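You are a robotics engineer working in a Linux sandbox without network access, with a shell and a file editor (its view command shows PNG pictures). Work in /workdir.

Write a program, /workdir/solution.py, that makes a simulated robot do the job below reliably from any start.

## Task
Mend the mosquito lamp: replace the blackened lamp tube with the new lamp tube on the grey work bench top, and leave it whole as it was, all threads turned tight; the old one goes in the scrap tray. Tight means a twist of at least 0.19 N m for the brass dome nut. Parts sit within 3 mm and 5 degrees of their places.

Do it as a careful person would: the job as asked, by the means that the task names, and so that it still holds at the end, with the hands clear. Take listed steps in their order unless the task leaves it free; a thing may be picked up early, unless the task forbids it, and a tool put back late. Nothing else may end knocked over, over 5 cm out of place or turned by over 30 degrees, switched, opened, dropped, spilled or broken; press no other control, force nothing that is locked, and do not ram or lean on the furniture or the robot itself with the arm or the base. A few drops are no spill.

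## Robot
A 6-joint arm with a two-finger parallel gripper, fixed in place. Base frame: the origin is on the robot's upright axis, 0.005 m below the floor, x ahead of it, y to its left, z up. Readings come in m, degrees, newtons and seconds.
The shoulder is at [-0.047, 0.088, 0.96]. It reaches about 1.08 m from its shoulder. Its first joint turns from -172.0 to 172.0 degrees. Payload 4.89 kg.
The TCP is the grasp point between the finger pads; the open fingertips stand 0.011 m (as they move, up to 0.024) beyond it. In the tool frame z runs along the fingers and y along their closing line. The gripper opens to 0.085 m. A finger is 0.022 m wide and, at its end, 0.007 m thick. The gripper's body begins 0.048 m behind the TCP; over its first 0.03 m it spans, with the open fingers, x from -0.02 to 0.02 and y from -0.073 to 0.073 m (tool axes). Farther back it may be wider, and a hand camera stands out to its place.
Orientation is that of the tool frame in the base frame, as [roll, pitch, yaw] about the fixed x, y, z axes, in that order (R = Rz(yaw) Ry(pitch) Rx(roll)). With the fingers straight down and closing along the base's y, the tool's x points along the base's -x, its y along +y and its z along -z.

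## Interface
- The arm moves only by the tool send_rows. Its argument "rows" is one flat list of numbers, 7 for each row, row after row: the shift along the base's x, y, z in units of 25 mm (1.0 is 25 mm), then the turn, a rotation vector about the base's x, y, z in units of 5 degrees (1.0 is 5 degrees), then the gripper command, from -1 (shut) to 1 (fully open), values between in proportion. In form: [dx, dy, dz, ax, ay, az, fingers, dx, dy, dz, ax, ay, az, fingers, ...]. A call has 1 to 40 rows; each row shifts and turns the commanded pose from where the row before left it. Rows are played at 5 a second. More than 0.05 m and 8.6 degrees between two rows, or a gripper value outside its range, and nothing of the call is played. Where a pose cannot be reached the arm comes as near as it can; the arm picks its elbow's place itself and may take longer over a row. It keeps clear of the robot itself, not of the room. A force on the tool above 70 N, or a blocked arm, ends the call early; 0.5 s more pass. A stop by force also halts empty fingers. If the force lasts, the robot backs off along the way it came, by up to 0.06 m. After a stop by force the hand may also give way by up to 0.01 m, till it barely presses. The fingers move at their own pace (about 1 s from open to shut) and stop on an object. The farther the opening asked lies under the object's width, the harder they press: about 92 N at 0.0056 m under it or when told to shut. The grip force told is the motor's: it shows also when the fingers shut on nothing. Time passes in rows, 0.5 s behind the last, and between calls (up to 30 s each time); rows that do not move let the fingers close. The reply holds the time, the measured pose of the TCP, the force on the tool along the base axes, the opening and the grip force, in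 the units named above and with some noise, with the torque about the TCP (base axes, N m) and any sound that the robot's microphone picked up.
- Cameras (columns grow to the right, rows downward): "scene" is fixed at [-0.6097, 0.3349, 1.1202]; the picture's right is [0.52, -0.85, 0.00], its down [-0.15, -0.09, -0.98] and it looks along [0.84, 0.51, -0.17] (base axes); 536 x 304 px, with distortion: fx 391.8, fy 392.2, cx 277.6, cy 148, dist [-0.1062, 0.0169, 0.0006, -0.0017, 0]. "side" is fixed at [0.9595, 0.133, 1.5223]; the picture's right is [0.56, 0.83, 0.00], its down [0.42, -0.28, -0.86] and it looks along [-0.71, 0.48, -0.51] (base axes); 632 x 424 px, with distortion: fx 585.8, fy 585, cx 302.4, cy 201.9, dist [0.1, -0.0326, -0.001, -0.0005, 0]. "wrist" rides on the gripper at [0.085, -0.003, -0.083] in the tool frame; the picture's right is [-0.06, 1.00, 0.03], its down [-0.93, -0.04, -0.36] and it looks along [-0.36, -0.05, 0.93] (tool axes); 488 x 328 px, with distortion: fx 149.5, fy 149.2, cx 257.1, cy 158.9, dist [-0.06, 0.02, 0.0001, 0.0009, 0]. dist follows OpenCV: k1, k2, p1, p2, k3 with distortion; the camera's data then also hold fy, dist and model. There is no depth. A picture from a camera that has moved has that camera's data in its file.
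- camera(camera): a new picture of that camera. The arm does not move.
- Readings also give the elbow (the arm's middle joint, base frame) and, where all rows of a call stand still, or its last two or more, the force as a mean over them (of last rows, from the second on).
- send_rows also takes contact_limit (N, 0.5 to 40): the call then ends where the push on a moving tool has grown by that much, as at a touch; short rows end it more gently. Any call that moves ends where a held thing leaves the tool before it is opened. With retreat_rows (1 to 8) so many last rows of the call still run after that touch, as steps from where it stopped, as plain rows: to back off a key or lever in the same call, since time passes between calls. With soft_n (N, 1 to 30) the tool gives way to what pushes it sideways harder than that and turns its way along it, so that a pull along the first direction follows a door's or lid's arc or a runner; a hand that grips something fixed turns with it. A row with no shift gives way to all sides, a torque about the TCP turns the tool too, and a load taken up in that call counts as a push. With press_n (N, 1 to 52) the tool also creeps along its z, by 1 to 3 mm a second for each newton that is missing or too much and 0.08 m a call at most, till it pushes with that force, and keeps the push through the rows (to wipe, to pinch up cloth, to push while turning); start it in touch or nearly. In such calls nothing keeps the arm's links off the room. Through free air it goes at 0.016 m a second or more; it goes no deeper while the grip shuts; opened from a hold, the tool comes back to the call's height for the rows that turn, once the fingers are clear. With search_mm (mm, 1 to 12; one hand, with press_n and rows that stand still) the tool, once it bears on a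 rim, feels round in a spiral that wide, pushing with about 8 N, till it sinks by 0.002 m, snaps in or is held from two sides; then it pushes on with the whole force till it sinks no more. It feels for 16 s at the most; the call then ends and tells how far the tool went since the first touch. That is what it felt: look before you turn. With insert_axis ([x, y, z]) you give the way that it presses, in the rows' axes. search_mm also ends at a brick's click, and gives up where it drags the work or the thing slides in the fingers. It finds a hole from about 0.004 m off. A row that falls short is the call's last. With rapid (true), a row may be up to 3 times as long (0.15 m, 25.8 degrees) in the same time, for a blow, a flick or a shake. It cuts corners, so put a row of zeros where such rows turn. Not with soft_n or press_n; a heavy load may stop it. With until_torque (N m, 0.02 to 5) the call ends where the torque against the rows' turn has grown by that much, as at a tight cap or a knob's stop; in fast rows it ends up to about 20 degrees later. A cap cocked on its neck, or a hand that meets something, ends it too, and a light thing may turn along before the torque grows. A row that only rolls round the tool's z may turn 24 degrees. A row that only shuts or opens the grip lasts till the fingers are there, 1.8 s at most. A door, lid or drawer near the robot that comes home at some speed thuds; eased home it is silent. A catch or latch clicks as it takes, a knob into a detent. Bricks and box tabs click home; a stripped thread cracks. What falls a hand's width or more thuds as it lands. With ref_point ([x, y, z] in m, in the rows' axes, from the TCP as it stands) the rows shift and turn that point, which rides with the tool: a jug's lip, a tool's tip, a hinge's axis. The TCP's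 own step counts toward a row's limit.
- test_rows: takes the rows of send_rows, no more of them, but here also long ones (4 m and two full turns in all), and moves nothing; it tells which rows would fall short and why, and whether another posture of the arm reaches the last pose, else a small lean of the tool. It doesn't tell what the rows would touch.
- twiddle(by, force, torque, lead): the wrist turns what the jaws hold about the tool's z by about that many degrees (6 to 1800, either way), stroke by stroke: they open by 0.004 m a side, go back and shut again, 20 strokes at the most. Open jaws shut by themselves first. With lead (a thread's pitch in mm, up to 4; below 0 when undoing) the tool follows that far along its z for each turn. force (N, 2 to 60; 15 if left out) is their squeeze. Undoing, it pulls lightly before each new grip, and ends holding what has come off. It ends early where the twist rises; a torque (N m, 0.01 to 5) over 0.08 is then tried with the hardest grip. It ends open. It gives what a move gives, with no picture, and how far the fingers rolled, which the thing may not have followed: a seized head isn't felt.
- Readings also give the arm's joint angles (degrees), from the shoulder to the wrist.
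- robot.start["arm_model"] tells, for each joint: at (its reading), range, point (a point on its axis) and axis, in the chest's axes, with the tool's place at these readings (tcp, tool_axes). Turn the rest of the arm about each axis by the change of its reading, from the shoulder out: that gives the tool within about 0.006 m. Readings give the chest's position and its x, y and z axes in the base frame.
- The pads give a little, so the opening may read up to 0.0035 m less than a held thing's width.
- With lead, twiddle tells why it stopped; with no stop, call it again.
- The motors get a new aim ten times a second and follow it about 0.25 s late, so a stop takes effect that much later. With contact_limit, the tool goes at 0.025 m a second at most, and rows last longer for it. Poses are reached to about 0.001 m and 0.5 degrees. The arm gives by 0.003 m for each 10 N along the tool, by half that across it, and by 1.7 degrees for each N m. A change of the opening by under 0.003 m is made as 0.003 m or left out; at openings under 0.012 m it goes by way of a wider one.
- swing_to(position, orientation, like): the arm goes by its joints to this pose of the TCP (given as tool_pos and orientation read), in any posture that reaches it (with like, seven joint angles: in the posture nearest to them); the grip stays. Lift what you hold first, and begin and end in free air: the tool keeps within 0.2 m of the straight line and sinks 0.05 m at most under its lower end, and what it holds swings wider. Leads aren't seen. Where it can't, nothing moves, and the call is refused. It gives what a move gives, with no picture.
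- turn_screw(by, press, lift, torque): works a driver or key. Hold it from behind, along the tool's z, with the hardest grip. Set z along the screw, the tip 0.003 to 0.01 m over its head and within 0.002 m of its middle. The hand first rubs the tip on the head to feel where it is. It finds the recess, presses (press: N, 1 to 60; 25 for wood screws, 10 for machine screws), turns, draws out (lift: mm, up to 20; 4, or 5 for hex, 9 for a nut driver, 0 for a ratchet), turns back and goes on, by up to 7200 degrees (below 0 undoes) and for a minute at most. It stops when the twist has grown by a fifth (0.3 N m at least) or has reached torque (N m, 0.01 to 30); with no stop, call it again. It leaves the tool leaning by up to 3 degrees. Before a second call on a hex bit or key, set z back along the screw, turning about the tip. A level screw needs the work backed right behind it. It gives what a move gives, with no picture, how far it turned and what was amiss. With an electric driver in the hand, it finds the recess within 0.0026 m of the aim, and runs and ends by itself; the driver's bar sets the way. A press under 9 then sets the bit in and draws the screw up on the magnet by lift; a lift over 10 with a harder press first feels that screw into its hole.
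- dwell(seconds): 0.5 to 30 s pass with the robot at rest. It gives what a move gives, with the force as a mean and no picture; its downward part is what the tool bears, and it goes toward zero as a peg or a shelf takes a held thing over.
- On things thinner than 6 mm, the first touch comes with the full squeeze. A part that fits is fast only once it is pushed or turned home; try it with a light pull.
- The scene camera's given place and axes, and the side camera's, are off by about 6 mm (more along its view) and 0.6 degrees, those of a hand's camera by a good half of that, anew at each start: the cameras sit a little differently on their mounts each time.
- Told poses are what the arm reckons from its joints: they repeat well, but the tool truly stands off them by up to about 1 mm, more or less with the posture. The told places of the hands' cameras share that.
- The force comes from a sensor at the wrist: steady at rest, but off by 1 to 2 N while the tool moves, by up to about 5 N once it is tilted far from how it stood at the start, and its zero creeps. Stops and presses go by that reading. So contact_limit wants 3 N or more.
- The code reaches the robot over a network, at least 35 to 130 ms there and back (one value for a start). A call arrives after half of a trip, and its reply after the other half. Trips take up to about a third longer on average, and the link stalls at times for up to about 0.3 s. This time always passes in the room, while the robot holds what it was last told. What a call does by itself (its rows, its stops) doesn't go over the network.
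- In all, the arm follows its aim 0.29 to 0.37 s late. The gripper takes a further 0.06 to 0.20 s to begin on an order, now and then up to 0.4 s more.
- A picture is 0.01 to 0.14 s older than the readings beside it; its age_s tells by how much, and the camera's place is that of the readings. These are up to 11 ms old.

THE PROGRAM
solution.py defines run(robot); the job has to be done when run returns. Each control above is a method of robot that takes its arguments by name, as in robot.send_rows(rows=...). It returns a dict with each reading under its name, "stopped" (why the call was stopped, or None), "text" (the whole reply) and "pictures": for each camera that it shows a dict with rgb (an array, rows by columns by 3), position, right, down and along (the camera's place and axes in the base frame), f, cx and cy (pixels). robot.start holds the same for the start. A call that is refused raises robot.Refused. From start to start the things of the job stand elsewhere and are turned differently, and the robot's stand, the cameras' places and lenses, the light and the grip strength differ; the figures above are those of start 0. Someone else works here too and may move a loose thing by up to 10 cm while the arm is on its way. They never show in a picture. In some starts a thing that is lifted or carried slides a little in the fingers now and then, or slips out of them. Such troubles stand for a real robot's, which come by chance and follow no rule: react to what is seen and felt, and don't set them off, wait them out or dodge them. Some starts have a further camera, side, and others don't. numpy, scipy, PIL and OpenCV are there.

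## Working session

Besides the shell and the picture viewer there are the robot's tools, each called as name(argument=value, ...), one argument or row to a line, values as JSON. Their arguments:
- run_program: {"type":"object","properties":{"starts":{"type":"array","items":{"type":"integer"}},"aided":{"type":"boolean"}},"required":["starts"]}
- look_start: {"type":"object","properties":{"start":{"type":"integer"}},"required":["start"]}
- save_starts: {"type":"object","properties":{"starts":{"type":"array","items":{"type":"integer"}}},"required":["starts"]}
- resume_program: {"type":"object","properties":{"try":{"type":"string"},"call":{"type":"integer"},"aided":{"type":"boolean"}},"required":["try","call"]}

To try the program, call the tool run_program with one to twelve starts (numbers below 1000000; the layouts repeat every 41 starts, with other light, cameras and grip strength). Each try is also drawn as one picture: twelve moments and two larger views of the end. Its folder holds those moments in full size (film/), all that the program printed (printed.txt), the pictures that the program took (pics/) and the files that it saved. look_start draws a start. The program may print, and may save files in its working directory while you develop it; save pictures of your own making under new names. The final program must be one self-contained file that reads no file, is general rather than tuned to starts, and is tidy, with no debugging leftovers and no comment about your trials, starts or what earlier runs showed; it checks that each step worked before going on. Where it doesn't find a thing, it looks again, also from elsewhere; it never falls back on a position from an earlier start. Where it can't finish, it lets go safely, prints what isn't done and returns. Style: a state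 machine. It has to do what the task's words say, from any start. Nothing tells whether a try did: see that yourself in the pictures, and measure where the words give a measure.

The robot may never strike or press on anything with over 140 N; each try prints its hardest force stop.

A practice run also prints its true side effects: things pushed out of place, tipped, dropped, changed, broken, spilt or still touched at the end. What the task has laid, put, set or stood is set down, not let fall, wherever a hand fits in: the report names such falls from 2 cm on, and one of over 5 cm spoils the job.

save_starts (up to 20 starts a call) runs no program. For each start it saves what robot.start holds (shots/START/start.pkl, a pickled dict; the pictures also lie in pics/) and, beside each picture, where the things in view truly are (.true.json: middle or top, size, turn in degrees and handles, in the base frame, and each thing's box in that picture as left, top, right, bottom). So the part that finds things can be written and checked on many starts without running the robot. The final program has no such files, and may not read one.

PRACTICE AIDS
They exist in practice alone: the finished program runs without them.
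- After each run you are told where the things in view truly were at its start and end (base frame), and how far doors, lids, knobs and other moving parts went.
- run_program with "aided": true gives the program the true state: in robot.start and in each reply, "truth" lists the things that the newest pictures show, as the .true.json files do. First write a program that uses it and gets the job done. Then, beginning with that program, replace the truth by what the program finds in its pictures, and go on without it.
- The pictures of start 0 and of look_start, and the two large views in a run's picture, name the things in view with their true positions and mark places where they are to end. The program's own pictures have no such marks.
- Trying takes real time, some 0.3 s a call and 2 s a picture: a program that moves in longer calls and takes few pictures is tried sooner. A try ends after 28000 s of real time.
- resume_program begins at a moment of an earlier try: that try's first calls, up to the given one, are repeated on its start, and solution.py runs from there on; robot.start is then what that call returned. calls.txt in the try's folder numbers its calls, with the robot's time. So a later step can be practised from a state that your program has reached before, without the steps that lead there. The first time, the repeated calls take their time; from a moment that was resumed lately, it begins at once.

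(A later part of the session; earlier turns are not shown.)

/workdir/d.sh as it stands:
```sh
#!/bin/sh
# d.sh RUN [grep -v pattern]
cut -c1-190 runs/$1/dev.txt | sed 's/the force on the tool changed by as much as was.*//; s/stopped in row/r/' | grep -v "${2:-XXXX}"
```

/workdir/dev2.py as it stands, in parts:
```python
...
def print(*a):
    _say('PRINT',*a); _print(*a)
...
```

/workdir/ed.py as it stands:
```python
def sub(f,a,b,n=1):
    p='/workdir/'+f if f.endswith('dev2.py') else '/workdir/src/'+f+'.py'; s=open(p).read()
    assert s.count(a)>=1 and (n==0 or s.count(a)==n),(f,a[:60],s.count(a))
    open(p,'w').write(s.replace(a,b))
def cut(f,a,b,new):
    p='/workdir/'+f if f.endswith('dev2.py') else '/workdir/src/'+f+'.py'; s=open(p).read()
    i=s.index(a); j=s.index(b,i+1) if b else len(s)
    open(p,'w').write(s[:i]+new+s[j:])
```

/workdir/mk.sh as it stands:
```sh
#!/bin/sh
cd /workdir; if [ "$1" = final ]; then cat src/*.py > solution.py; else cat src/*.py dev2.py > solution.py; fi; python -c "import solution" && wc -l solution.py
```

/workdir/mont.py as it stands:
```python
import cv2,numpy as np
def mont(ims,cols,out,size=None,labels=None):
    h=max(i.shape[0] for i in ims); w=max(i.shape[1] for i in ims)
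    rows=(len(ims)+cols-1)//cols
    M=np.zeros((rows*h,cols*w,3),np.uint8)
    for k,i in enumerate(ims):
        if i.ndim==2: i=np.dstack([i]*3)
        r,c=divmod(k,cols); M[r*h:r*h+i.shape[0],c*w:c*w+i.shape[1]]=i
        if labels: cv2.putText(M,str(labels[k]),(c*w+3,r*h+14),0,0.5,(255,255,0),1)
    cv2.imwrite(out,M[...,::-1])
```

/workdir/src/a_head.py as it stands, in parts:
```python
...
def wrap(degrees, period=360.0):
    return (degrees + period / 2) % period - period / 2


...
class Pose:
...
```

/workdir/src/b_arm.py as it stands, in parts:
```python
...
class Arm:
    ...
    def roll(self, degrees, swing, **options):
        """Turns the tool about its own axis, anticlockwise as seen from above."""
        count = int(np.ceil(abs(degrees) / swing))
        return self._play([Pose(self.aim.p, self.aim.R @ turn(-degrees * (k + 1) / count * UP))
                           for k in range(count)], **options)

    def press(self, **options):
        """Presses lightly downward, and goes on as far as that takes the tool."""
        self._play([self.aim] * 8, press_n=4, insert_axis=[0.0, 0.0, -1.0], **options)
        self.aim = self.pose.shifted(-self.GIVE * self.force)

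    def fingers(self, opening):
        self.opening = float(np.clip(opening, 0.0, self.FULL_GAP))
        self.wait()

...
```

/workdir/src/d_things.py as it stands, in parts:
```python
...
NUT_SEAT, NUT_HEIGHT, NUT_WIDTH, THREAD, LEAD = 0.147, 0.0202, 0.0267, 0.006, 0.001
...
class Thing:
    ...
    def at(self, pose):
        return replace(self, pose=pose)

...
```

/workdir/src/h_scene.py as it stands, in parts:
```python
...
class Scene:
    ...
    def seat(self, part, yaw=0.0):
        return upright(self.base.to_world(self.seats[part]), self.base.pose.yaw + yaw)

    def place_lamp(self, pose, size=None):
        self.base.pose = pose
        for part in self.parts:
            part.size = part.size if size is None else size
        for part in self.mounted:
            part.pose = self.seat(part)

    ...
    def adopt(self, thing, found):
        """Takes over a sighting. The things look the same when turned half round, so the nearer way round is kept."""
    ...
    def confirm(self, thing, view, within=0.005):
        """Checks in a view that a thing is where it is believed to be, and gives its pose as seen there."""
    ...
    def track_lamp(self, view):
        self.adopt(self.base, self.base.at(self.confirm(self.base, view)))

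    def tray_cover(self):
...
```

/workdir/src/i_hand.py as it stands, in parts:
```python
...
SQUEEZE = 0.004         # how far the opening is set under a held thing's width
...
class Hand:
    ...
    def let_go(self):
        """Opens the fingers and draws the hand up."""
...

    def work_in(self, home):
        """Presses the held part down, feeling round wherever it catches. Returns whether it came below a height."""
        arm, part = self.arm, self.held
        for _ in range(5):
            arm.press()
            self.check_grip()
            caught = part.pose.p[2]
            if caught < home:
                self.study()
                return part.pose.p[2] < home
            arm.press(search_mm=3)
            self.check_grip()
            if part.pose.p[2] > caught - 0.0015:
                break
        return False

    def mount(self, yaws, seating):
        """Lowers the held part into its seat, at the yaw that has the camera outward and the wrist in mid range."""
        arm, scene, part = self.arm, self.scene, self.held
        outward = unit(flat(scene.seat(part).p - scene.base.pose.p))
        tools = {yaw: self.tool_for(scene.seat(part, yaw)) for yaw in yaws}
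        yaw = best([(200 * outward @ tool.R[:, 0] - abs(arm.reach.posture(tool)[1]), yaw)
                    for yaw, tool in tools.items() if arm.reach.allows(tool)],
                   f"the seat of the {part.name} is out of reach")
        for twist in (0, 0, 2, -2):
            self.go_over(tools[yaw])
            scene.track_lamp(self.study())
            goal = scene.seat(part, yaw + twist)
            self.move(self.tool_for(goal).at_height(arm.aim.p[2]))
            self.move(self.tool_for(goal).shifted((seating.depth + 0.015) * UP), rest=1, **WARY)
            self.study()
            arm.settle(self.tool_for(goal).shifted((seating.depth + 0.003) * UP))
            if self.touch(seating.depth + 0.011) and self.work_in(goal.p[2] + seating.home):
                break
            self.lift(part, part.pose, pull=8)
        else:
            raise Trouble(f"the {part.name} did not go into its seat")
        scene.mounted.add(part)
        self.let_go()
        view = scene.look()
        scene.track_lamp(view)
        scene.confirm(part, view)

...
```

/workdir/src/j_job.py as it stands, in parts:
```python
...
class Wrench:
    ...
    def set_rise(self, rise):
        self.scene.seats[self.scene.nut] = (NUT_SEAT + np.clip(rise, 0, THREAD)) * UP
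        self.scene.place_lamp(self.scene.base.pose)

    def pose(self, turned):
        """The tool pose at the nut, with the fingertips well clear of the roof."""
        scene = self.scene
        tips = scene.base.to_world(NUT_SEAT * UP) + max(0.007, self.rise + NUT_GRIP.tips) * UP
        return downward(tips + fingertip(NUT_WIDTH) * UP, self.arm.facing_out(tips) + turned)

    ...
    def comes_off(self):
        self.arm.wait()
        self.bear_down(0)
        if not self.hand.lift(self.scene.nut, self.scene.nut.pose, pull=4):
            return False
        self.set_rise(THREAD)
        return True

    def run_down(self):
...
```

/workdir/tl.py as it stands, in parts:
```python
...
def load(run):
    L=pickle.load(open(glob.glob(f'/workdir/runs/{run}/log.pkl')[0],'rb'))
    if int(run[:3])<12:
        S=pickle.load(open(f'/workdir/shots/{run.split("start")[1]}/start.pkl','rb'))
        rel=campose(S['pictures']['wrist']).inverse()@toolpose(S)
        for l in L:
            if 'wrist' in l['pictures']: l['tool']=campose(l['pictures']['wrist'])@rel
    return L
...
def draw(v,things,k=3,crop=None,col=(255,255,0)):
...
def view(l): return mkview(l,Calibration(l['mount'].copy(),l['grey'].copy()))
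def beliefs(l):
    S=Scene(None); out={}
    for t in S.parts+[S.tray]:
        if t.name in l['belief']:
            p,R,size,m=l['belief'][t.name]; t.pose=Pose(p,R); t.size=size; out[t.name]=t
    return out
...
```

```bash
cd /workdir && ./d.sh 042_start190 | sed -n '/STATE remove_nut/,/STATE remove_roof/p'; echo; ./d.sh 041_start190 | sed -n '/STATE remove_nut/,/STATE remove_roof/p'; echo; ./d.sh 042_start166 | sed -n '/STATE fit_new_tube/,/CROWDED/p' | head -60 | cut -c1-170; echo; ./d.sh 042_start252 | sed -n '/STATE fit_roof/,$p' | grep "roof\|base\|wrench"
```

```text
 109.3 #41 STATE remove_nut
 115.3 #43   confirm lamp base pic 19 0.74 0.74/0.68@0 0.42/0.65@29 d [-0.0 -0.2] 0.1 ERR[-0.4 -0.3 -0.4] yaw 0.0 tilt 0.0/0
 234.9 #107       stop r 5: 
 237.4 #108     comes_off False
 259.3 #119     comes_off True
 259.3 #119   wrench undo None rise 6.0 axis 0.1 0.0 0.2 0.1 0.1 0.1 0.1 0.0 0.1 0.2 0.2 0.2 0.1 0.0 0.1 0.0 [-0.2  0.2 -1. ] 17.8 ERR[-0.2 -0.1 -0.4] yaw 0.0 tilt 0.0/0
 259.3 #120       stop r 9: the held thing left the tool; the commanded pose is  [-0.3, 0.6, -0.2] z 0.2205 ['heard: thud']
 262.6 #120 PRINT remove_nut: the dome nut slipped out
 262.6 #120 STATE recover
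 262.6 #121       stop  [-0.1, 0.7, 0.0] z 0.2205 ['heard: thud, thud, thud, thud']
 263.8 #122       stop  [-0.1, 0.7, -0.2] z 0.2205 ['heard: thud']
 275.0 #127   recognise dome nut pic 21 2 0.25/0.01@0 0.19/0.01@18 0.18/0.01@8 0.18/0.00@8 NONE
 291.4 #139   recognise dome nut pic 27 6 0.34/0.00@0 0.34/0.00@7 0.10/0.00@159 NONE
 310.0 #151   recognise dome nut pic 33 6 0.31/0.01@0 0.28/0.00@9 0.26/0.00@14 0.16/0.00@158 NONE
 310.0 #151 PRINT remove_nut: the dome nut is not to be found
 310.0 #151 STATE recover
 326.8 #158   recognise lamp base pic 35 2 0.77/0.97@0 0.40/0.82@29 0.37/0.84@28 0.31/0.70@30 ERR[-0.0 -0.1 -0.4] yaw 0.2 tilt 0.0/0
 326.8 #158 STATE remove_nut
 326.8 #158 STATE remove_roof

 107.7 #41 STATE remove_nut
 113.3 #43   confirm lamp base pic 19 0.76 0.76/0.70@0 0.45/0.67@25 d [-0.1 0.1] 0.0 ERR[-0.4 -0.1 -0.5] yaw -0.1 tilt 0.0/0
 247.9 #119       stop r 5: 
 250.4 #120     comes_off False
 272.3 #131     comes_off True
 272.3 #131   wrench undo None rise 6.0 axis 0.0 0.1 0.2 0.0 0.2 0.0 0.3 0.1 0.3 0.1 0.2 0.2 0.1 0.2 0.2 0.1 [ 0.   0.7 -1.5] 18.2 ERR[-0.2 -0.3 -0.5] yaw -0.1 tilt 0.0/0
 277.9 #133   study dome nut pic 20 0.68 0.68 0.67 0.39 0.39 0.39 0.37 0.40 ERR[-0.1 -0.3 0.4] yaw 0.0 tilt 0.2/0 
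 286.0 #135       stop r 20: 
 290.7 #135     touch True bottom 0.9
 296.2 #138   confirm dome nut pic 21 0.51 0.52/0.54@0 0.26/0.47@6 d [-1.0 -0.2] 0.0 ERR[-0.5 -0.2 -0.6] yaw 0.0 tilt 0.0/0
 296.2 #138 STATE remove_roof

 479.4 #218 STATE fit_new_tube
 486.4 #222   recognise new tube pic 37 2 0.57/0.59@0 0.47/0.52@2 0.35/0.46@4 0.32/0.43@5 ERR[-0.1 0.4 0.2] yaw 0.9 tilt 0.0/0
 486.4 #222   take new tube mark -3 pitch 0
 496.2 #225   confirm new tube pic 38 0.66 0.66/0.67@0 d [0.5 -0.1] -0.5 ERR[0.4 0.3 0.2] yaw 0.3 tilt 0.0/0
 505.4 #229   close new tube gap-w -0.0 18.2 [1.21 0.72 0.48] j6 58
 517.2 #233   study new tube pic 39 0.63 0.66 0.66 0.60 0.46 0.48 0.49 0.49 ERR[-0.1 -0.3 0.0] yaw 0.4 tilt 0.1/0 
 517.2 #233   confirm lamp base pic 39 0.71 0.71/0.49@0 0.53/0.26@28 d [-4.2 1.0] -0.1 ERR[-3.7 1.2 0.4] yaw -0.6 tilt 0.0/0
 525.6 #236   study new tube pic 40 0.56 0.57 0.53 0.53 0.41 0.40 0.39 0.40 ERR[-0.2 -0.5 0.1] yaw 1.4 tilt 0.1/0 
 527.3 #238       stop r 6: 
 529.0 #238     touch True bottom 32.7 seat [-0.3 0.2 12.9]
 531.3 #239     press [ 0.96 -0.2   3.79] [-0.2 0.3 12.9]
 548.1 #240     search [1.24 0.38 3.13] [-2.4 0.6 13.0]
 555.5 #244   study new tube pic 41 0.62 0.64 0.64 0.58 0.48 0.47 0.47 0.47 ERR[0.4 -0.1 0.4] yaw 0.7 tilt 0.3/0 
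 555.5 #244   confirm lamp base pic 41 0.70 0.70/0.46@0 0.53/0.31@27 d [-0.2 -0.1] 0.1 ERR[-4.0 1.2 0.4] yaw -0.4 tilt 0.0/0
 563.8 #247   study new tube pic 42 0.56 0.59 0.54 0.52 0.39 0.39 0.39 0.40 ERR[0.2 -0.8 0.7] yaw -0.1 tilt 0.3/0 
 568.7 #252       stop r 6: 
 570.5 #252     touch True bottom 33.0 seat [0.3 0.1 13.2]
 572.7 #253     press [ 1.39 -0.07  3.92] [0.2 0.1 13.2]
 589.6 #254     search [ 0.85 -0.25  3.27] [-1.9 0.4 13.2]
 597.0 #258   study new tube pic 43 0.59 0.64 0.65 0.59 0.46 0.46 0.46 0.46 ERR[0.8 0.0 0.0] yaw -0.9 tilt 0.4/1 
 597.0 #258   confirm lamp base pic 43 0.70 0.70/0.44@0 0.52/0.30@28 d [-0.1 -0.2] 0.0 ERR[-3.9 1.0 0.4] yaw -0.4 tilt 0.0/0
 605.2 #261   study new tube pic 44 0.57 0.60 0.55 0.55 0.43 0.38 0.42 0.42 ERR[0.6 -0.3 -0.2] yaw 0.9 tilt 0.2/0 
 610.1 #266       stop r 6: 
 611.9 #266     touch True bottom 32.8 seat [0.0 -0.9 13.0]
 614.2 #267     press [0.45 0.18 3.64] [0.1 -0.7 12.9]
 631.0 #268     search [0.77 0.31 3.34] [-2.5 -0.2 13.0]
 638.4 #272   study new tube pic 45 0.60 0.66 0.66 0.45 0.47 0.47 0.46 0.49 ERR[0.7 -0.6 0.5] yaw 0.4 tilt 0.2/0 
 638.4 #272   confirm lamp base pic 45 0.71 0.71/0.40@0 0.53/0.31@28 d [-0.2 -0.2] -0.0 ERR[-4.0 1.0 0.4] yaw -0.5 tilt 0.0/0
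 646.7 #275   study new tube pic 46 0.59 0.62 0.58 0.58 0.41 0.42 0.44 0.43 ERR[0.9 -0.4 0.9] yaw -0.4 tilt 0.1/0 
 651.5 #280       stop r 5: 
 653.2 #280     touch True bottom 32.8 seat [0.3 0.8 13.0]
 655.4 #281     press [0.84 0.42 3.8 ] [0.7 0.6 13.0]
 672.3 #282     search [1.03 0.49 3.3 ] [-2.3 0.8 12.9]
 677.0 #284 PRINT fit_new_tube: the new tube did not go into its seat
 677.0 #284 STATE recover
 687.1 #289   study new tube pic 47 0.61 0.70 0.70 0.65 0.42 0.41 0.42 0.41 ERR[0.5 -0.1 -0.1] yaw 0.1 tilt 0.3/0 SLID [0.0 0.0 0.0] [-0.0 0.0 3.7] -> ERR[0.5 -0.1 -0.1] 
 695.0 #291       stop r 23: 
 700.2 #291     touch True bottom 0.1
 704.5 #294   confirm new tube pic 48 0.46 0.46/0.29@0 d [-0.6 -0.0] 0.6 ERR[0.0 0.2 0.2] yaw -3.1 tilt 0.0/0
 712.6 #298   recognise lamp base pic 50 2 0.75/0.43@0 0.44/0.57@23 0.39/0.42@27 0.36/0.41@26 ERR[0.0 0.2 0.4] yaw -0.5 tilt 0.0/0
 712.6 #298 STATE fit_new_tube
 720.6 #302   recognise new tube pic 52 2 0.52/0.60@0 0.43/0.40@6 0.35/0.52@3 0.31/0.51@6 ERR[-0.0 0.5 0.2] yaw 2.8 tilt 0.0/0
 720.6 #302   take new tube mark -6 pitch 0
 728.0 #305   confirm new tube pic 53 0.61 0.62/0.66@0 d [-0.1 -0.2] -0.1 ERR[-0.1 0.3 0.2] yaw 2.7 tilt 0.0/0
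 740.5 #312   close new tube gap-w -0.0 18.1 [ 1.09  0.72 -0.18] j6 -89
 750.1 #316   study new tube pic 54 0.64 0.67 0.68 0.50 0.46 0.46 0.49 0.49 ERR[0.6 0.2 0.4] yaw 2.2 tilt 0.1/0 
 750.1 #316   confirm lamp base pic 54 0.71 0.71/0.48@0 0.52/0.25@28 d [-4.1 0.9] 0.1 ERR[-4.1 1.1 0.4] yaw -0.5 tilt 0.0/0
 758.4 #319   study new tube pic 55 0.59 0.60 0.61 0.55 0.43 0.43 0.42 0.42 ERR[0.3 -0.2 0.0] yaw 0.5 tilt 0.0/0 
 763.3 #324       stop r 7: 
 765.2 #324     touch True bottom 32.8 seat [-0.6 -0.5 13.0]
 767.4 #325     press [0.33 0.21 3.86] [-0.5 -0.4 13.0]
 784.3 #326     search [0.88 0.92 3.24] [-3.2 -0.5 13.0]
 791.7 #330   study new tube pic 56 0.66 0.67 0.66 0.59 0.46 0.46 0.48 0.48 ERR[0.1 0.1 0.5] yaw -0.4 tilt 0.5/1 
 791.7 #330   confirm lamp base pic 56 0.73 0.73/0.34@0 0.53/0.28@28 d [0.0 -0.0] 0.0 ERR[-4.0 1.0 0.4] yaw -0.4 tilt 0.0/0
 800.0 #333   study new tube pic 57 0.60 0.61 0.61 0.57 0.42 0.43 0.43 0.42 ERR[0.1 -0.3 -0.4] yaw 0.1 tilt 0.5/1 
 804.9 #338       stop r 6: 
 806.6 #338     touch True bottom 32.6 seat [0.4 -0.1 12.8]
 808.9 #339     press [ 0.54 -0.16  3.64] [0.5 0.1 12.8]
 808.9 #340       stop r 8: it sank and bears again, or is held from two sides;  [1.1, 0.6, 0.3] z 0.1145 
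 818.0 #340     search [0.86 0.55 2.55] [5.3 -0.2 -0.4]

 707.9 #308 STATE fit_roof
 716.7 #312   recognise roof pic 66 2 0.76/0.73@0 0.37/0.59@22 0.33/0.53@22 0.26/0.52@19 ERR[-0.3 -0.3 -0.2] yaw 0.6 tilt 0.0/0
 716.7 #312   take roof mark -2 pitch 0
 726.8 #315   confirm roof pic 67 0.66 0.66/0.99@0 0.38/0.71@21 d [0.3 0.6] -0.1 ERR[0.0 0.3 -0.2] yaw 0.5 tilt 0.0/0
 735.5 #320   close roof gap-w 0.1 17.7 [-0.1  -0.89  0.22] j6 -41
 746.7 #325   study roof pic 68 0.86 0.87 0.87 0.87 0.30 0.24 0.25 0.24 ERR[0.1 0.5 -0.1] yaw -0.4 tilt 0.1/0 
 746.7 #325   confirm lamp base pic 68 0.75 0.75/0.46@0 0.64/0.50@32 d [0.8 0.4] -0.3 ERR[0.4 -0.1 -0.5] yaw 0.5 tilt 0.0/0
 750.1 #328   study roof pic 69 0.86 0.87 0.87 0.87 0.23 0.35 0.33 0.36 ERR[-0.1 0.5 0.1] yaw -0.4 tilt 0.1/0 
 762.1 #332   study roof pic 70 0.83 0.86 0.86 0.86 0.13 0.20 0.22 0.28 ERR[-0.7 0.3 0.3] yaw -3.9 tilt 0.1/0 SLID [0.0 0.0 0.0] [0.0 0.0 -3.9] -> ERR[-0.7 0.3 0.3] yaw -0.0 tilt 0.1/0
 766.7 #336   confirm lamp base pic 71 0.75 0.75/0.96@0 0.42/0.87@31 d [0.1 -0.1] 3.1 ERR[-0.4 0.4 -0.5] yaw 3.6 tilt 0.0/0
 766.7 #336   confirm roof pic 71 0.80 0.80/0.97@0 0.46/0.72@24 d [0.0 -0.1] 0.2 ERR[-0.4 -0.6 0.8] yaw -0.2 tilt 0.0/0
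 860.8 #374   confirm lamp base pic 80 0.73 0.73/0.97@0 0.42/0.88@30 d [0.0 -0.2] 0.1 ERR[-0.4 0.3 -0.5] yaw 3.6 tilt 0.0/0
 875.7 #385   confirm lamp base pic 83 0.70 0.70/0.86@0 0.44/0.84@29 d [0.3 -0.1] 0.0 ERR[-0.1 0.4 -0.5] yaw 3.7 tilt 0.0/0
 878.6 #387   confirm lamp base pic 84 0.64 0.64/0.76@0 0.38/0.79@30 d [-0.5 0.2] 0.0 ERR[-1.0 0.8 -0.5] yaw 3.7 tilt 0.0/0
1048.2 #459   wrench run_down True rise 0.0 axis 0.2 0.1 0.0 0.1 0.1 0.0 0.1 0.0 0.3 0.1 0.2 0.1 0.1 0.2 0.2 0.0 0.1 0.3 0.0 0.1 [ 0.5 -0.3  0.4] 18.7 ERR[-0.1 0.4 -0.5] yaw 3.7 tilt 0.0/0
1054.3 #463   confirm lamp base pic 85 0.65 0.65/0.77@0 0.41/0.80@31 d [-0.6 0.5] -0.0 ERR[-0.7 1.0 -0.5] yaw 3.6 tilt 0.0/0
1086.3 #483   wrench tighten True rise 0.0 axis 0.2 0.2 -0.06/1/-0.1 [ 0.25 -0.85 -0.36] 0.1 ERR[-0.4 0.6 -0.5] yaw 3.6 tilt 0.0/0
1092.7 #487   recognise lamp base pic 87 2 0.64/0.76@0 0.37/0.75@32 0.31/0.81@33 0.28/0.59@31 ERR[-0.7 0.6 -0.5] yaw 3.4 tilt 0.0/0
1095.4 #489   confirm lamp base pic 88 0.65 0.65/0.76@0 0.42/0.80@31 d [-0.7 0.2] 0.3 ERR[-1.0 0.8 -0.5] yaw 3.7 tilt 0.0/0
1122.9 #507   wrench tighten True rise 0.0 axis 0.1 0.0 0.07/0/-0.7 [ 0.07 -0.86 -0.33] 0.1 ERR[-0.3 0.6 -0.5] yaw 3.7 tilt 0.0/0
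1129.3 #511   recognise lamp base pic 90 2 0.65/0.77@0 0.37/0.76@31 0.31/0.81@33 0.29/0.59@31 ERR[-0.9 0.6 -0.5] yaw 3.3 tilt 0.0/0
1129.3 #512   confirm roof pic 91 0.75 0.75/0.96@0 0.42/0.79@23 d [-0.6 0.3] 0.4 ERR[-0.9 -0.1 0.8] yaw -0.2 tilt 0.0/0
1132.7 #515 END [('p base', [0.315, 0.667, 0.824], -28.0, 0), ('p tube', [0.334, 0.657, 0.811], -27.0, 0), ('p tube', [0.295, 0.678, 0.811], -28.0, 0), ('p cage', [0.315, 0.668, 0.818], -27.
```

```bash
cd /workdir && cat > t47.py <<'E'
import glob,sys,collections,numpy as np
C=collections.defaultdict(collections.Counter)
for p in sys.argv[1:]:
  for r in sorted(glob.glob('runs/'+p)):
    try: t=open(r+'/dev.txt').read()
    except: continue
    if 'is mended' not in t or ' END ' not in t: continue
    E=eval(t.split(' END ')[1]); D={}
    for n,c,y,ti in E: D.setdefault(n,[]).append((np.array(c),y))
    if 'p base' not in D: continue
    b=D['p base'][0]
    for n in ('p cage','p roof','p tube'):
        for c,y in D.get(n,[]):
            if np.hypot(*(c-b[0])[:2])<0.03: C[n][round((y-b[1]+90)%180-90)]+=1
            if n!='p tube': C[n+' mm'][round(1e3*np.hypot(*(c-b[0])[:2]),1)]+=1
for n in C: print(n,sorted((float(k),v) for k,v in C[n].items()))
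E
python t47.py '02*' '03*' '04*'; cat > t48.py <<'E'
from tl import *
L=load('042_start166'); ims=[]
for i in (39,41):
    l=L[i]; v=view(l); B=beliefs(l)
    for T in ([],list(B.values())): ims.append(draw(v,T,4,(B['lamp base'].pose.p,100,130),col=(0,255,255)))
mont(ims,4,'v/a.png')
E
python t48.py; grep -h "confirm lamp base" runs/0[34]*/dev.txt | grep -o "d \[.*" | awk '{gsub(/\[|\]|ERR/," "); d=sqrt($2^2+$3^2); e=sqrt($5^2+$6^2); if(d>1.7||e>2.2) printf "d%.1f/e%.1f ",d,e}END{print NR}'
```

```text
p cage [(-1.0, 6), (0.0, 35), (1.0, 9)]
p cage mm [(0.0, 19), (1.0, 23), (1.4, 8)]
p roof [(-3.0, 1), (-2.0, 2), (-1.0, 2), (0.0, 23), (1.0, 17), (2.0, 3), (3.0, 1), (4.0, 1)]
p roof mm [(0.0, 13), (1.0, 29), (1.4, 8)]
p tube [(-2.0, 1), (-1.0, 13), (0.0, 78), (1.0, 7), (2.0, 1)]
d2.4/e1.7 d1.5/e2.9 d1.9/e0.4 d2.4/e0.7 d1.2/e2.8 d1.1/e2.7 d2.5/e0.8 d2.6/e1.3 d1.1/e2.3 d1.1/e2.2 d1.1/e2.2 d0.8/e2.7 d0.9/e2.7 d1.4/e2.4 d3.8/e3.1 d0.9/e4.0 d3.0/e0.2 d0.9/e2.7 d4.3/e3.9 d0.2/e4.2 d0.2/e4.0 d0.3/e4.1 d4.2/e4.2 d0.0/e4.1 d0.4/e4.5 d3.0/e1.1 d1.8/e0.9 d1.7/e0.6 d1.7/e0.6 d0.5/e2.2 d1.0/e2.9 d0.4/e2.3 d0.3/e2.2 d0.1/e2.4 d0.1/e2.4 d0.8/e2.4 779
```

View /workdir/v/a.png

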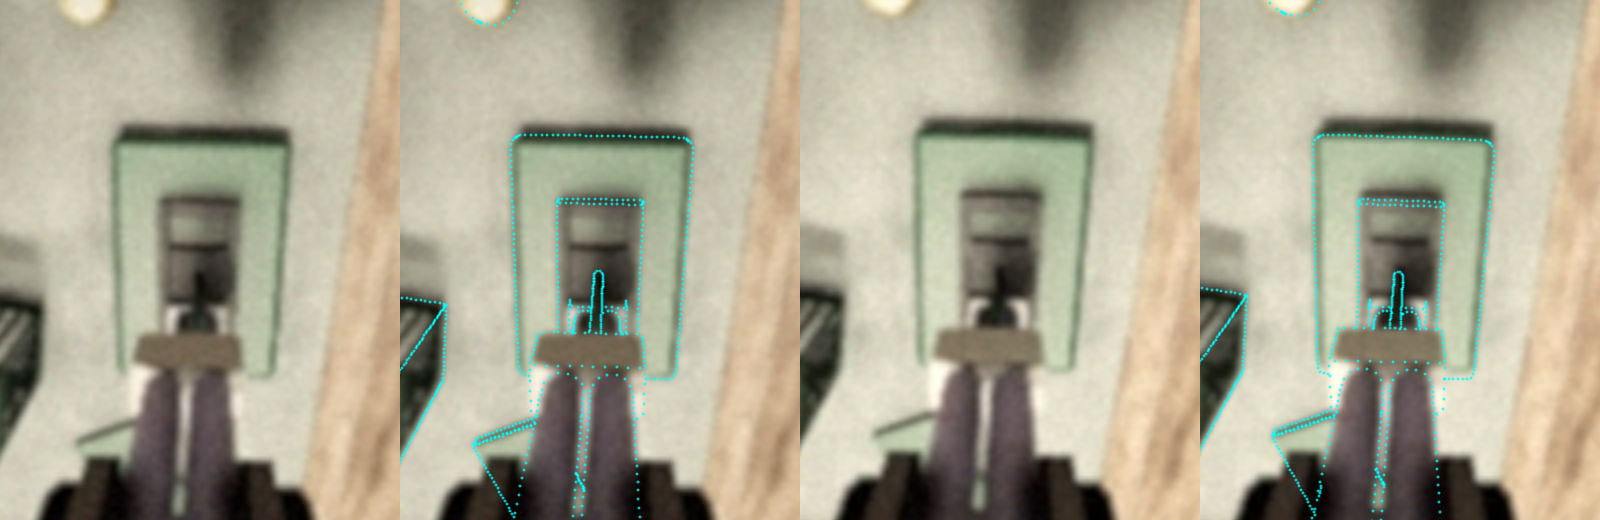

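```bash
cd /workdir && python - <<'E'
from ed import *
sub('h_scene','''        self.adopt(self.base, self.base.at(self.confirm(self.base, view)))
''','''        """Checks that the lamp has stayed. One view tells its yaw well, but its place less well than is known."""
        self.place_lamp(Pose(self.base.pose.p, self.confirm(self.base, view, within=0.007).R))
''')
sub('i_hand','def work_in(self, home):','def work_in(self, home, search):')
sub('i_hand','arm.press(search_mm=3)','arm.press(search_mm=search)')
sub('i_hand','for twist in (0, 0, 2, -2):','for twist, search in ((0, 3), (0, 5), (2, 4), (-2, 4)):')
sub('i_hand','self.work_in(goal.p[2] + seating.home):','self.work_in(goal.p[2] + seating.home, search):')
sub('i_hand','''        scene.mounted.add(part)
        self.let_go()
''','''        if part is scene.roof:
            arm.roll(wrap(scene.seat(part, yaw).yaw - part.pose.yaw), 1)
        scene.mounted.add(part)
        self.let_go()
''')
sub('j_job','''        self.set_rise(THREAD)
        return True
''','''        self.arm.fingers(NUT_WIDTH - 2 * SQUEEZE)
        self.set_rise(THREAD)
        return True
''')
E
sed -n '/def work_in/,/def laying_path/p' src/i_hand.py; grep -h "search \[" runs/0[34]*/dev.txt | awk '{gsub(/\[|\]/," "); print $(NF-2),$(NF-1),$NF}' | awk '{if (sqrt($1^2+$2^2)>1.8) printf "(%s %s %s) ",$1,$2,$3}END{print NR}'
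```

```text
    def work_in(self, home, search):
        """Presses the held part down, feeling round wherever it catches. Returns whether it came below a height."""
        arm, part = self.arm, self.held
        for _ in range(5):
            arm.press()
            self.check_grip()
            caught = part.pose.p[2]
            if caught < home:
                self.study()
                return part.pose.p[2] < home
            arm.press(search_mm=search)
            self.check_grip()
            if part.pose.p[2] > caught - 0.0015:
                break
        return False

    def mount(self, yaws, seating):
        """Lowers the held part into its seat, at the yaw that has the camera outward and the wrist in mid range."""
        arm, scene, part = self.arm, self.scene, self.held
        outward = unit(flat(scene.seat(part).p - scene.base.pose.p))
        tools = {yaw: self.tool_for(scene.seat(part, yaw)) for yaw in yaws}
        yaw = best([(200 * outward @ tool.R[:, 0] - abs(arm.reach.posture(tool)[1]), yaw)
                    for yaw, tool in tools.items() if arm.reach.allows(tool)],
                   f"the seat of the {part.name} is out of reach")
        for twist, search in ((0, 3), (0, 5), (2, 4), (-2, 4)):
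            self.go_over(tools[yaw])
            scene.track_lamp(self.study())
            goal = scene.seat(part, yaw + twist)
            self.move(self.tool_for(goal).at_height(arm.aim.p[2]))
            self.move(self.tool_for(goal).shifted((seating.depth + 0.015) * UP), rest=1, **WARY)
            self.study()
            arm.settle(self.tool_for(goal).shifted((seating.depth + 0.003) * UP))
            if self.touch(seating.depth + 0.011) and self.work_in(goal.p[2] + seating.home, search):
                break
            self.lift(part, part.pose, pull=8)
        else:
            raise Trouble(f"the {part.name} did not go into its seat")
        if part is scene.roof:
            arm.roll(wrap(scene.seat(part, yaw).yaw - part.pose.yaw), 1)
        scene.mounted.add(part)
        self.let_go()
        view = scene.look()
        scene.track_lamp(view)
        scene.confirm(part, view)

    def laying_path(self, along, side):
(4.8 -0.2 -0.3) (-4.0 -0.8 -0.4) (-2.4 -0.7 0.3) (-0.2 -1.8 -5.0) (-3.7 -0.9 -0.5) (-2.4 0.6 13.0) (-1.9 0.4 13.2) (-2.5 -0.2 13.0) (-2.3 0.8 12.9) (-3.2 -0.5 13.0) (5.3 -0.2 -0.4) (1.7 -1.3 -0.4) 56
```

```bash
cd /workdir && ./mk.sh && cp -r src src_bak_043
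```

```text
1820 solution.py
```

run_program(
  starts=[173,287,288,289,290,291,292,293,294,295,296,297],
  aided=true,
)

```text
start 173: the program ran to its end; ended at 1430 s after 708 calls; force stops 0; side effects: none; picture: runs/043_start173/film.png
truly, at the start (base frame, m): mosquito lamp base middle [0.107, 0.641, 0.813], turned -16.0 degrees; lamp tube middle [-0.061, 0.845, 0.783], turned -162.0 degrees; lamp tube middle [0.087, 0.647, 0.802], turned -16.0 degrees; lamp cage middle [0.107, 0.641, 0.808], turned -16.0 degrees; lamp roof middle [0.107, 0.641, 0.866], turned -16.0 degrees; brass dome nut middle [0.107, 0.641, 0.887], turned -16.0 degrees; blackened lamp tube middle [0.128, 0.635, 0.802], turned -16.0 degrees; scrap tray top [0.103, 0.775, 0.741], turned -9.0 degrees; scrap tray middle [0.103, 0.775, 0.75], turned -9.0 degrees
truly, at the end (base frame, m): mosquito lamp base middle [0.107, 0.641, 0.813], turned -16.0 degrees; lamp tube middle [0.128, 0.635, 0.802], turned -17.0 degrees; lamp tube middle [0.087, 0.647, 0.802], turned -16.0 degrees; lamp cage middle [0.107, 0.641, 0.808], turned -16.0 degrees; lamp roof middle [0.107, 0.641, 0.866], turned -17.0 degrees; brass dome nut middle [0.107, 0.641, 0.887], turned -100.0 degrees; blackened lamp tube middle [0.11, 0.774, 0.747], turned 171.0 degrees; scrap tray top [0.101, 0.777, 0.741], turned -9.0 degrees; scrap tray middle [0.101, 0.777, 0.75], turned -9.0 degrees; tennis ball middle [-0.21, 0.62, 0.773], turned -16.0 degrees; lamp leaflet middle [0.111, 1.018, 0.872], turned 4.0 degrees
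tighten_nut: the nut does not get tight
The lamp is mended; its nut took a twist of 0.30 N m.

start 287: the program ran to its end; ended at 1083 s after 503 calls; force stops 0; side effects: none; picture: runs/043_start287/film.png
truly, at the start (base frame, m): mosquito lamp base middle [0.078, 0.703, 0.825], turned -35.0 degrees; lamp tube middle [-0.016, 0.925, 0.793], turned 175.0 degrees; lamp tube middle [0.059, 0.716, 0.812], turned -35.0 degrees; lamp cage middle [0.078, 0.703, 0.819], turned -35.0 degrees; lamp roof middle [0.078, 0.703, 0.88], turned -35.0 degrees; brass dome nut middle [0.078, 0.703, 0.903], turned 88.0 degrees; blackened lamp tube middle [0.096, 0.69, 0.812], turned -35.0 degrees; scrap tray top [0.222, 0.839, 0.749], turned 0.0 degrees
truly, at the end (base frame, m): mosquito lamp base middle [0.078, 0.703, 0.825], turned -35.0 degrees; lamp tube middle [0.096, 0.69, 0.812], turned -35.0 degrees; lamp tube middle [0.059, 0.716, 0.812], turned -35.0 degrees; lamp cage middle [0.078, 0.703, 0.819], turned -35.0 degrees; lamp roof middle [0.078, 0.703, 0.88], turned -35.0 degrees; brass dome nut middle [0.078, 0.703, 0.902], turned 74.0 degrees; blackened lamp tube middle [0.229, 0.839, 0.756], turned 0.0 degrees; scrap tray top [0.222, 0.839, 0.749], turned 0.0 degrees; scrap tray middle [0.222, 0.839, 0.758], turned 0.0 degrees; tennis ball middle [-0.208, 0.721, 0.782], turned -59.0 degrees; brown lost property dish middle [-0.208, 0.721, 0.758], turned -59.0 degrees
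The lamp is mended; its nut took a twist of 0.30 N m.

start 288: the program ran to its end; ended at 989 s after 447 calls; force stops 0; side effects: none; picture: runs/043_start288/film.png
truly, at the start (base frame, m): mosquito lamp base middle [0.534, 0.682, 0.821], turned -69.0 degrees; lamp tube middle [0.507, 0.872, 0.79], turned 71.0 degrees; lamp tube middle [0.526, 0.703, 0.809], turned -69.0 degrees; lamp cage middle [0.534, 0.682, 0.816], turned -69.0 degrees; lamp roof middle [0.534, 0.682, 0.876], turned -69.0 degrees; brass dome nut middle [0.534, 0.682, 0.899], turned 63.0 degrees; blackened lamp tube middle [0.542, 0.661, 0.809], turned -69.0 degrees; scrap tray top [0.753, 0.599, 0.747], turned -38.0 degrees
truly, at the end (base frame, m): mosquito lamp base middle [0.534, 0.682, 0.821], turned -69.0 degrees; lamp tube middle [0.543, 0.662, 0.809], turned 111.0 degrees; lamp tube middle [0.526, 0.703, 0.809], turned -69.0 degrees; lamp cage middle [0.534, 0.681, 0.816], turned -68.0 degrees; lamp roof middle [0.535, 0.682, 0.876], turned -70.0 degrees; brass dome nut middle [0.534, 0.682, 0.897], turned 161.0 degrees; blackened lamp tube middle [0.748, 0.603, 0.754], turned -37.0 degrees; scrap tray top [0.756, 0.598, 0.747], turned -37.0 degrees; tennis ball middle [0.335, 0.781, 0.78], turned -18.0 degrees; brown lost property dish middle [0.335, 0.781, 0.755], turned -18.0 degrees; scrap tray middle [0.756, 0.598, 0.757], turned -37.0 degrees; lamp leaflet middle [0.735, 0.936, 0.868], turned -33.0 degrees
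The lamp is mended; its nut took a twist of 0.30 N m.

start 289: the program ran to its end; ended at 1034 s after 486 calls; force stops 0; side effects: none; picture: runs/043_start289/film.png
truly, at the start (base frame, m): mosquito lamp base middle [0.129, 0.628, 0.819], turned -8.0 degrees; lamp tube middle [0.188, 0.722, 0.788], turned -169.0 degrees; lamp tube middle [0.107, 0.631, 0.807], turned -8.0 degrees; lamp cage middle [0.129, 0.628, 0.814], turned -8.0 degrees; lamp roof middle [0.129, 0.628, 0.874], turned -8.0 degrees; brass dome nut middle [0.129, 0.628, 0.896], turned -8.0 degrees; blackened lamp tube middle [0.151, 0.625, 0.807], turned -8.0 degrees; scrap tray top [0.28, 0.775, 0.744], turned -21.0 degrees; tennis ball middle [-0.218, 0.695, 0.777], turned -60.0 degrees; brown lost property dish middle [-0.218, 0.695, 0.753], turned -60.0 degrees
truly, at the end (base frame, m): mosquito lamp base middle [0.129, 0.628, 0.819], turned -8.0 degrees; lamp tube middle [0.151, 0.626, 0.807], turned -8.0 degrees; lamp tube middle [0.107, 0.631, 0.807], turned -8.0 degrees; lamp cage middle [0.128, 0.628, 0.814], turned -8.0 degrees; lamp roof middle [0.129, 0.629, 0.874], turned -7.0 degrees; brass dome nut middle [0.129, 0.628, 0.896], turned 10.0 degrees; blackened lamp tube middle [0.287, 0.772, 0.751], turned 159.0 degrees; scrap tray top [0.28, 0.775, 0.744], turned -21.0 degrees; scrap tray middle [0.28, 0.775, 0.753], turned -21.0 degrees
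The lamp is mended; its nut took a twist of 0.30 N m.

start 290: the program ran to its end; ended at 958 s after 463 calls; force stops 0; side effects: none; picture: runs/043_start290/film.png
truly, at the start (base frame, m): mosquito lamp base middle [0.476, 0.749, 0.819], turned -74.0 degrees; lamp tube middle [0.279, 0.852, 0.787], turned 78.0 degrees; lamp tube middle [0.469, 0.771, 0.806], turned -74.0 degrees; lamp cage middle [0.476, 0.749, 0.813], turned -74.0 degrees; lamp roof middle [0.476, 0.749, 0.875], turned -74.0 degrees; brass dome nut middle [0.476, 0.749, 0.899], turned 86.0 degrees; blackened lamp tube middle [0.482, 0.727, 0.806], turned -74.0 degrees; scrap tray top [0.626, 0.629, 0.742], turned -37.0 degrees; tennis ball middle [0.16, 0.762, 0.775], turned 28.0 degrees; brown lost property dish middle [0.16, 0.762, 0.751], turned 28.0 degrees
truly, at the end (base frame, m): mosquito lamp base middle [0.475, 0.747, 0.819], turned -76.0 degrees; lamp tube middle [0.481, 0.725, 0.806], turned 104.0 degrees; lamp tube middle [0.47, 0.769, 0.806], turned -76.0 degrees; lamp cage middle [0.476, 0.747, 0.813], turned -76.0 degrees; lamp roof middle [0.476, 0.747, 0.875], turned -76.0 degrees; brass dome nut middle [0.475, 0.747, 0.897], turned -107.0 degrees; blackened lamp tube middle [0.63, 0.625, 0.749], turned -37.0 degrees; scrap tray top [0.626, 0.629, 0.742], turned -37.0 degrees; lamp leaflet middle [0.609, 0.987, 0.861], turned -44.0 degrees; scrap tray middle [0.626, 0.629, 0.752], turned -37.0 degrees; tennis ball middle [0.16, 0.762, 0.775], turned 28.0 degrees
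The lamp is mended; its nut took a twist of 0.30 N m.

start 291: the program ran to its end; ended at 937 s after 455 calls; force stops 0; side effects: none; picture: runs/043_start291/film.png
truly, at the start (base frame, m): mosquito lamp base middle [0.284, 0.589, 0.815], turned -16.0 degrees; lamp tube middle [0.483, 0.686, 0.783], turned -137.0 degrees; lamp tube middle [0.262, 0.595, 0.802], turned -16.0 degrees; lamp cage middle [0.284, 0.589, 0.809], turned -16.0 degrees; lamp roof middle [0.284, 0.589, 0.871], turned -16.0 degrees; brass dome nut middle [0.284, 0.589, 0.893], turned -131.0 degrees; blackened lamp tube middle [0.306, 0.582, 0.802], turned -16.0 degrees; scrap tray top [0.317, 0.745, 0.738], turned -117.0 degrees
truly, at the end (base frame, m): mosquito lamp base middle [0.284, 0.589, 0.815], turned -16.0 degrees; lamp tube middle [0.306, 0.582, 0.802], turned -16.0 degrees; lamp tube middle [0.262, 0.595, 0.802], turned -16.0 degrees; lamp cage middle [0.284, 0.589, 0.809], turned -16.0 degrees; lamp roof middle [0.285, 0.588, 0.871], turned -15.0 degrees; brass dome nut middle [0.284, 0.589, 0.893], turned -52.0 degrees; blackened lamp tube middle [0.315, 0.741, 0.746], turned -117.0 degrees; scrap tray top [0.317, 0.745, 0.738], turned -117.0 degrees; scrap tray middle [0.317, 0.745, 0.749], turned -117.0 degrees; tennis ball middle [0.061, 0.768, 0.771], turned 22.0 degrees; brown lost property dish middle [0.061, 0.768, 0.747], turned 22.0 degrees; lamp leaflet middle [0.437, 0.936, 0.875], turned -34.0 degrees
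The lamp is mended; its nut took a twist of 0.30 N m.

start 292: the program ran to its end; ended at 1017 s after 497 calls; force stops 0; side effects: none; picture: runs/043_start292/film.png
truly, at the start (base frame, m): mosquito lamp base middle [0.415, 0.675, 0.819], turned -19.0 degrees; lamp tube middle [0.323, 0.791, 0.787], turned -130.0 degrees; lamp tube middle [0.394, 0.682, 0.806], turned -19.0 degrees; lamp cage middle [0.415, 0.675, 0.813], turned -19.0 degrees; lamp roof middle [0.415, 0.675, 0.874], turned -19.0 degrees; brass dome nut middle [0.415, 0.675, 0.896], turned -19.0 degrees; blackened lamp tube middle [0.436, 0.667, 0.806], turned -19.0 degrees; scrap tray top [0.581, 0.564, 0.743], turned -51.0 degrees
truly, at the end (base frame, m): mosquito lamp base middle [0.415, 0.675, 0.819], turned -19.0 degrees; lamp tube middle [0.437, 0.668, 0.806], turned -19.0 degrees; lamp tube middle [0.394, 0.682, 0.806], turned -19.0 degrees; lamp cage middle [0.414, 0.674, 0.813], turned -19.0 degrees; lamp roof middle [0.414, 0.675, 0.874], turned -19.0 degrees; brass dome nut middle [0.415, 0.675, 0.896], turned 70.0 degrees; blackened lamp tube middle [0.585, 0.559, 0.75], turned 129.0 degrees; scrap tray top [0.581, 0.564, 0.743], turned -51.0 degrees; lamp leaflet middle [0.542, 0.896, 0.867], turned -51.0 degrees; scrap tray middle [0.581, 0.564, 0.754], turned -51.0 degrees; tennis ball middle [0.166, 0.769, 0.776], turned -14.0 degrees; brown lost property dish middle [0.166, 0.769, 0.751], turned -14.0 degrees; yellow pump head middle [0.178, 0.863, 0.749], turned -60.0 degrees; pink pump middle [0.184, 0.966, 0.798], turned -37.0 degrees
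fit_nut: the dome nut is not where it was
The lamp is mended; its nut took a twist of 0.30 N m.

start 293: the program ran to its end; ended at 998 s after 454 calls; force stops 0; side effects: none; picture: runs/043_start293/film.png
truly, at the start (base frame, m): mosquito lamp base middle [0.315, 0.667, 0.824], turned -28.0 degrees; lamp tube middle [0.196, 0.904, 0.792], turned -124.0 degrees; lamp tube middle [0.295, 0.678, 0.811], turned -28.0 degrees; lamp cage middle [0.315, 0.667, 0.818], turned -28.0 degrees; lamp roof middle [0.315, 0.667, 0.879], turned -28.0 degrees; brass dome nut middle [0.315, 0.667, 0.903], turned -50.0 degrees; blackened lamp tube middle [0.335, 0.657, 0.811], turned -28.0 degrees; scrap tray top [0.353, 0.841, 0.748], turned -10.0 degrees
truly, at the end (base frame, m): mosquito lamp base middle [0.315, 0.668, 0.824], turned -28.0 degrees; lamp tube middle [0.336, 0.657, 0.811], turned -28.0 degrees; lamp tube middle [0.295, 0.678, 0.811], turned -28.0 degrees; lamp cage middle [0.315, 0.668, 0.818], turned -27.0 degrees; lamp roof middle [0.315, 0.667, 0.879], turned -27.0 degrees; brass dome nut middle [0.315, 0.668, 0.901], turned -40.0 degrees; blackened lamp tube middle [0.347, 0.842, 0.755], turned -10.0 degrees; scrap tray top [0.353, 0.841, 0.748], turned -10.0 degrees; scrap tray middle [0.353, 0.841, 0.758], turned -10.0 degrees
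The lamp is mended; its nut took a twist of 0.30 N m.

start 294: the program ran to its end; ended at 1080 s after 506 calls; force stops 0; side effects: none; picture: runs/043_start294/film.png
truly, at the start (base frame, m): mosquito lamp base middle [0.205, 0.613, 0.826], turned 12.0 degrees; lamp tube middle [0.058, 0.835, 0.794], turned -34.0 degrees; lamp tube middle [0.183, 0.608, 0.814], turned 12.0 degrees; lamp cage middle [0.205, 0.613, 0.821], turned 12.0 degrees; lamp roof middle [0.205, 0.613, 0.882], turned 12.0 degrees; brass dome nut middle [0.205, 0.613, 0.904], turned 148.0 degrees; blackened lamp tube middle [0.227, 0.617, 0.814], turned 12.0 degrees; scrap tray top [0.257, 0.788, 0.75], turned 139.0 degrees; scrap tray middle [0.257, 0.788, 0.761], turned 139.0 degrees
truly, at the end (base frame, m): mosquito lamp base middle [0.205, 0.613, 0.826], turned 12.0 degrees; lamp tube middle [0.227, 0.617, 0.814], turned 11.0 degrees; lamp tube middle [0.183, 0.608, 0.814], turned 12.0 degrees; lamp cage middle [0.205, 0.613, 0.821], turned 12.0 degrees; lamp roof middle [0.205, 0.612, 0.882], turned 13.0 degrees; brass dome nut middle [0.205, 0.613, 0.904], turned -66.0 degrees; blackened lamp tube middle [0.253, 0.792, 0.758], turned -40.0 degrees; scrap tray top [0.257, 0.788, 0.75], turned 139.0 degrees; scrap tray middle [0.257, 0.788, 0.761], turned 139.0 degrees; tennis ball middle [-0.08, 0.705, 0.783], turned -7.0 degrees; brown lost property dish middle [-0.08, 0.705, 0.758], turned -7.0 degrees
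The lamp is mended; its nut took a twist of 0.30 N m.

start 295: the program ran to its end; ended at 989 s after 445 calls; force stops 0; side effects: none; picture: runs/043_start295/film.png
truly, at the start (base frame, m): mosquito lamp base middle [0.368, 0.547, 0.816], turned -74.0 degrees; lamp tube middle [0.265, 0.691, 0.784], turned -174.0 degrees; lamp tube middle [0.362, 0.569, 0.803], turned -74.0 degrees; lamp cage middle [0.368, 0.547, 0.81], turned -74.0 degrees; lamp roof middle [0.368, 0.547, 0.871], turned -74.0 degrees; brass dome nut middle [0.368, 0.547, 0.893], turned -74.0 degrees; blackened lamp tube middle [0.374, 0.526, 0.803], turned -74.0 degrees; scrap tray top [0.485, 0.436, 0.74], turned -113.0 degrees; tennis ball middle [0.192, 0.639, 0.773], turned -62.0 degrees; brown lost property dish middle [0.192, 0.639, 0.748], turned -62.0 degrees; scrap tray middle [0.485, 0.436, 0.75], turned -113.0 degrees; lamp leaflet middle [0.553, 0.725, 0.862], turned -26.0 degrees; yellow pump head middle [0.189, 0.795, 0.747], turned -18.0 degrees; pink pump middle [0.234, 0.885, 0.797], turned -40.0 degrees
truly, at the end (base frame, m): mosquito lamp base middle [0.368, 0.547, 0.816], turned -74.0 degrees; lamp tube middle [0.374, 0.526, 0.803], turned -74.0 degrees; lamp tube middle [0.362, 0.569, 0.803], turned -74.0 degrees; lamp cage middle [0.368, 0.547, 0.81], turned -74.0 degrees; lamp roof middle [0.368, 0.548, 0.871], turned -74.0 degrees; brass dome nut middle [0.368, 0.547, 0.893], turned -152.0 degrees; blackened lamp tube middle [0.487, 0.437, 0.747], turned 68.0 degrees; scrap tray top [0.485, 0.434, 0.74], turned -113.0 degrees; lamp leaflet middle [0.553, 0.725, 0.862], turned -26.0 degrees; tennis ball middle [0.192, 0.639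, 0.773], turned -62.0 degrees; scrap tray middle [0.485, 0.434, 0.75], turned -113.0 degrees; brown lost property dish middle [0.192, 0.639, 0.748], turned -62.0 degrees; pink pump middle [0.234, 0.885, 0.797], turned -40.0 degrees; yellow pump head middle [0.189, 0.795, 0.747], turned -18.0 degrees
The lamp is mended; its nut took a twist of 0.30 N m.

start 296: the program ran to its end; ended at 960 s after 451 calls; force stops 0; side effects: none; picture: runs/043_start296/film.png
truly, at the start (base frame, m): mosquito lamp base middle [0.107, 0.641, 0.813], turned -16.0 degrees; lamp tube middle [-0.061, 0.845, 0.783], turned -162.0 degrees; lamp tube middle [0.087, 0.647, 0.802], turned -16.0 degrees; lamp cage middle [0.107, 0.641, 0.808], turned -16.0 degrees; lamp roof middle [0.107, 0.641, 0.866], turned -16.0 degrees; brass dome nut middle [0.107, 0.641, 0.887], turned -16.0 degrees; blackened lamp tube middle [0.128, 0.635, 0.802], turned -16.0 degrees; scrap tray top [0.103, 0.775, 0.741], turned -9.0 degrees
truly, at the end (base frame, m): mosquito lamp base middle [0.108, 0.641, 0.813], turned -16.0 degrees; lamp tube middle [0.129, 0.635, 0.802], turned -17.0 degrees; lamp tube middle [0.087, 0.647, 0.802], turned -16.0 degrees; lamp cage middle [0.109, 0.641, 0.808], turned -16.0 degrees; lamp roof middle [0.109, 0.641, 0.866], turned -16.0 degrees; brass dome nut middle [0.108, 0.641, 0.887], turned -133.0 degrees; blackened lamp tube middle [0.109, 0.773, 0.747], turned 171.0 degrees; scrap tray top [0.099, 0.777, 0.741], turned -9.0 degrees; scrap tray middle [0.099, 0.777, 0.75], turned -9.0 degrees; tennis ball middle [-0.21, 0.62, 0.773], turned -16.0 degrees; lamp leaflet middle [0.111, 1.018, 0.872], turned 4.0 degrees
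The lamp is mended; its nut took a twist of 0.30 N m.

start 297: the program ran to its end; ended at 873 s after 403 calls; force stops 0; side effects: none; picture: runs/043_start297/film.png
truly, at the start (base frame, m): mosquito lamp base middle [0.03, 0.697, 0.809], turned 22.0 degrees; lamp tube middle [-0.302, 0.759, 0.779], turned 106.0 degrees; lamp tube middle [0.01, 0.689, 0.797], turned 22.0 degrees; lamp cage middle [0.03, 0.697, 0.804], turned 22.0 degrees; lamp roof middle [0.03, 0.697, 0.861], turned 22.0 degrees; brass dome nut middle [0.03, 0.697, 0.882], turned -101.0 degrees; blackened lamp tube middle [0.05, 0.705, 0.797], turned 22.0 degrees; scrap tray top [0.176, 0.822, 0.737], turned -5.0 degrees; tennis ball middle [-0.216, 0.663, 0.77], turned -4.0 degrees; brown lost property dish middle [-0.216, 0.663, 0.746], turned -4.0 degrees; thumb nut middle [-0.446, 0.625, 0.744], turned 45.0 degrees
truly, at the end (base frame, m): mosquito lamp base middle [0.03, 0.697, 0.809], turned 22.0 degrees; lamp tube middle [0.05, 0.703, 0.809], turned -70.0 degrees; lamp tube middle [0.01, 0.689, 0.797], turned 22.0 degrees; lamp cage middle [-0.075, 0.794, 0.785], turned 89.0 degrees; lamp roof middle [0.014, 0.849, 0.745], turned -90.0 degrees; brass dome nut middle [0.181, 0.681, 0.743], turned -126.0 degrees; blackened lamp tube middle [0.181, 0.821, 0.744], turned 175.0 degrees; scrap tray top [0.176, 0.823, 0.737], turned -5.0 degrees; scrap tray middle [0.176, 0.823, 0.747], turned -5.0 degrees
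fit_new_tube: the new tube slipped out
fit_new_tube: the new tube is not to be found
fit_new_tube: the new tube is not where it was
fit_new_tube: the new tube is not where it was
fit_new_tube: the new tube is not to be found
fit_new_tube: the new tube is not to be found
Not done: the new tube is not on the lamp; the cage is not on the lamp; the roof is not on the lamp; the dome nut is not on the lamp; the dome nut is not tightened
```

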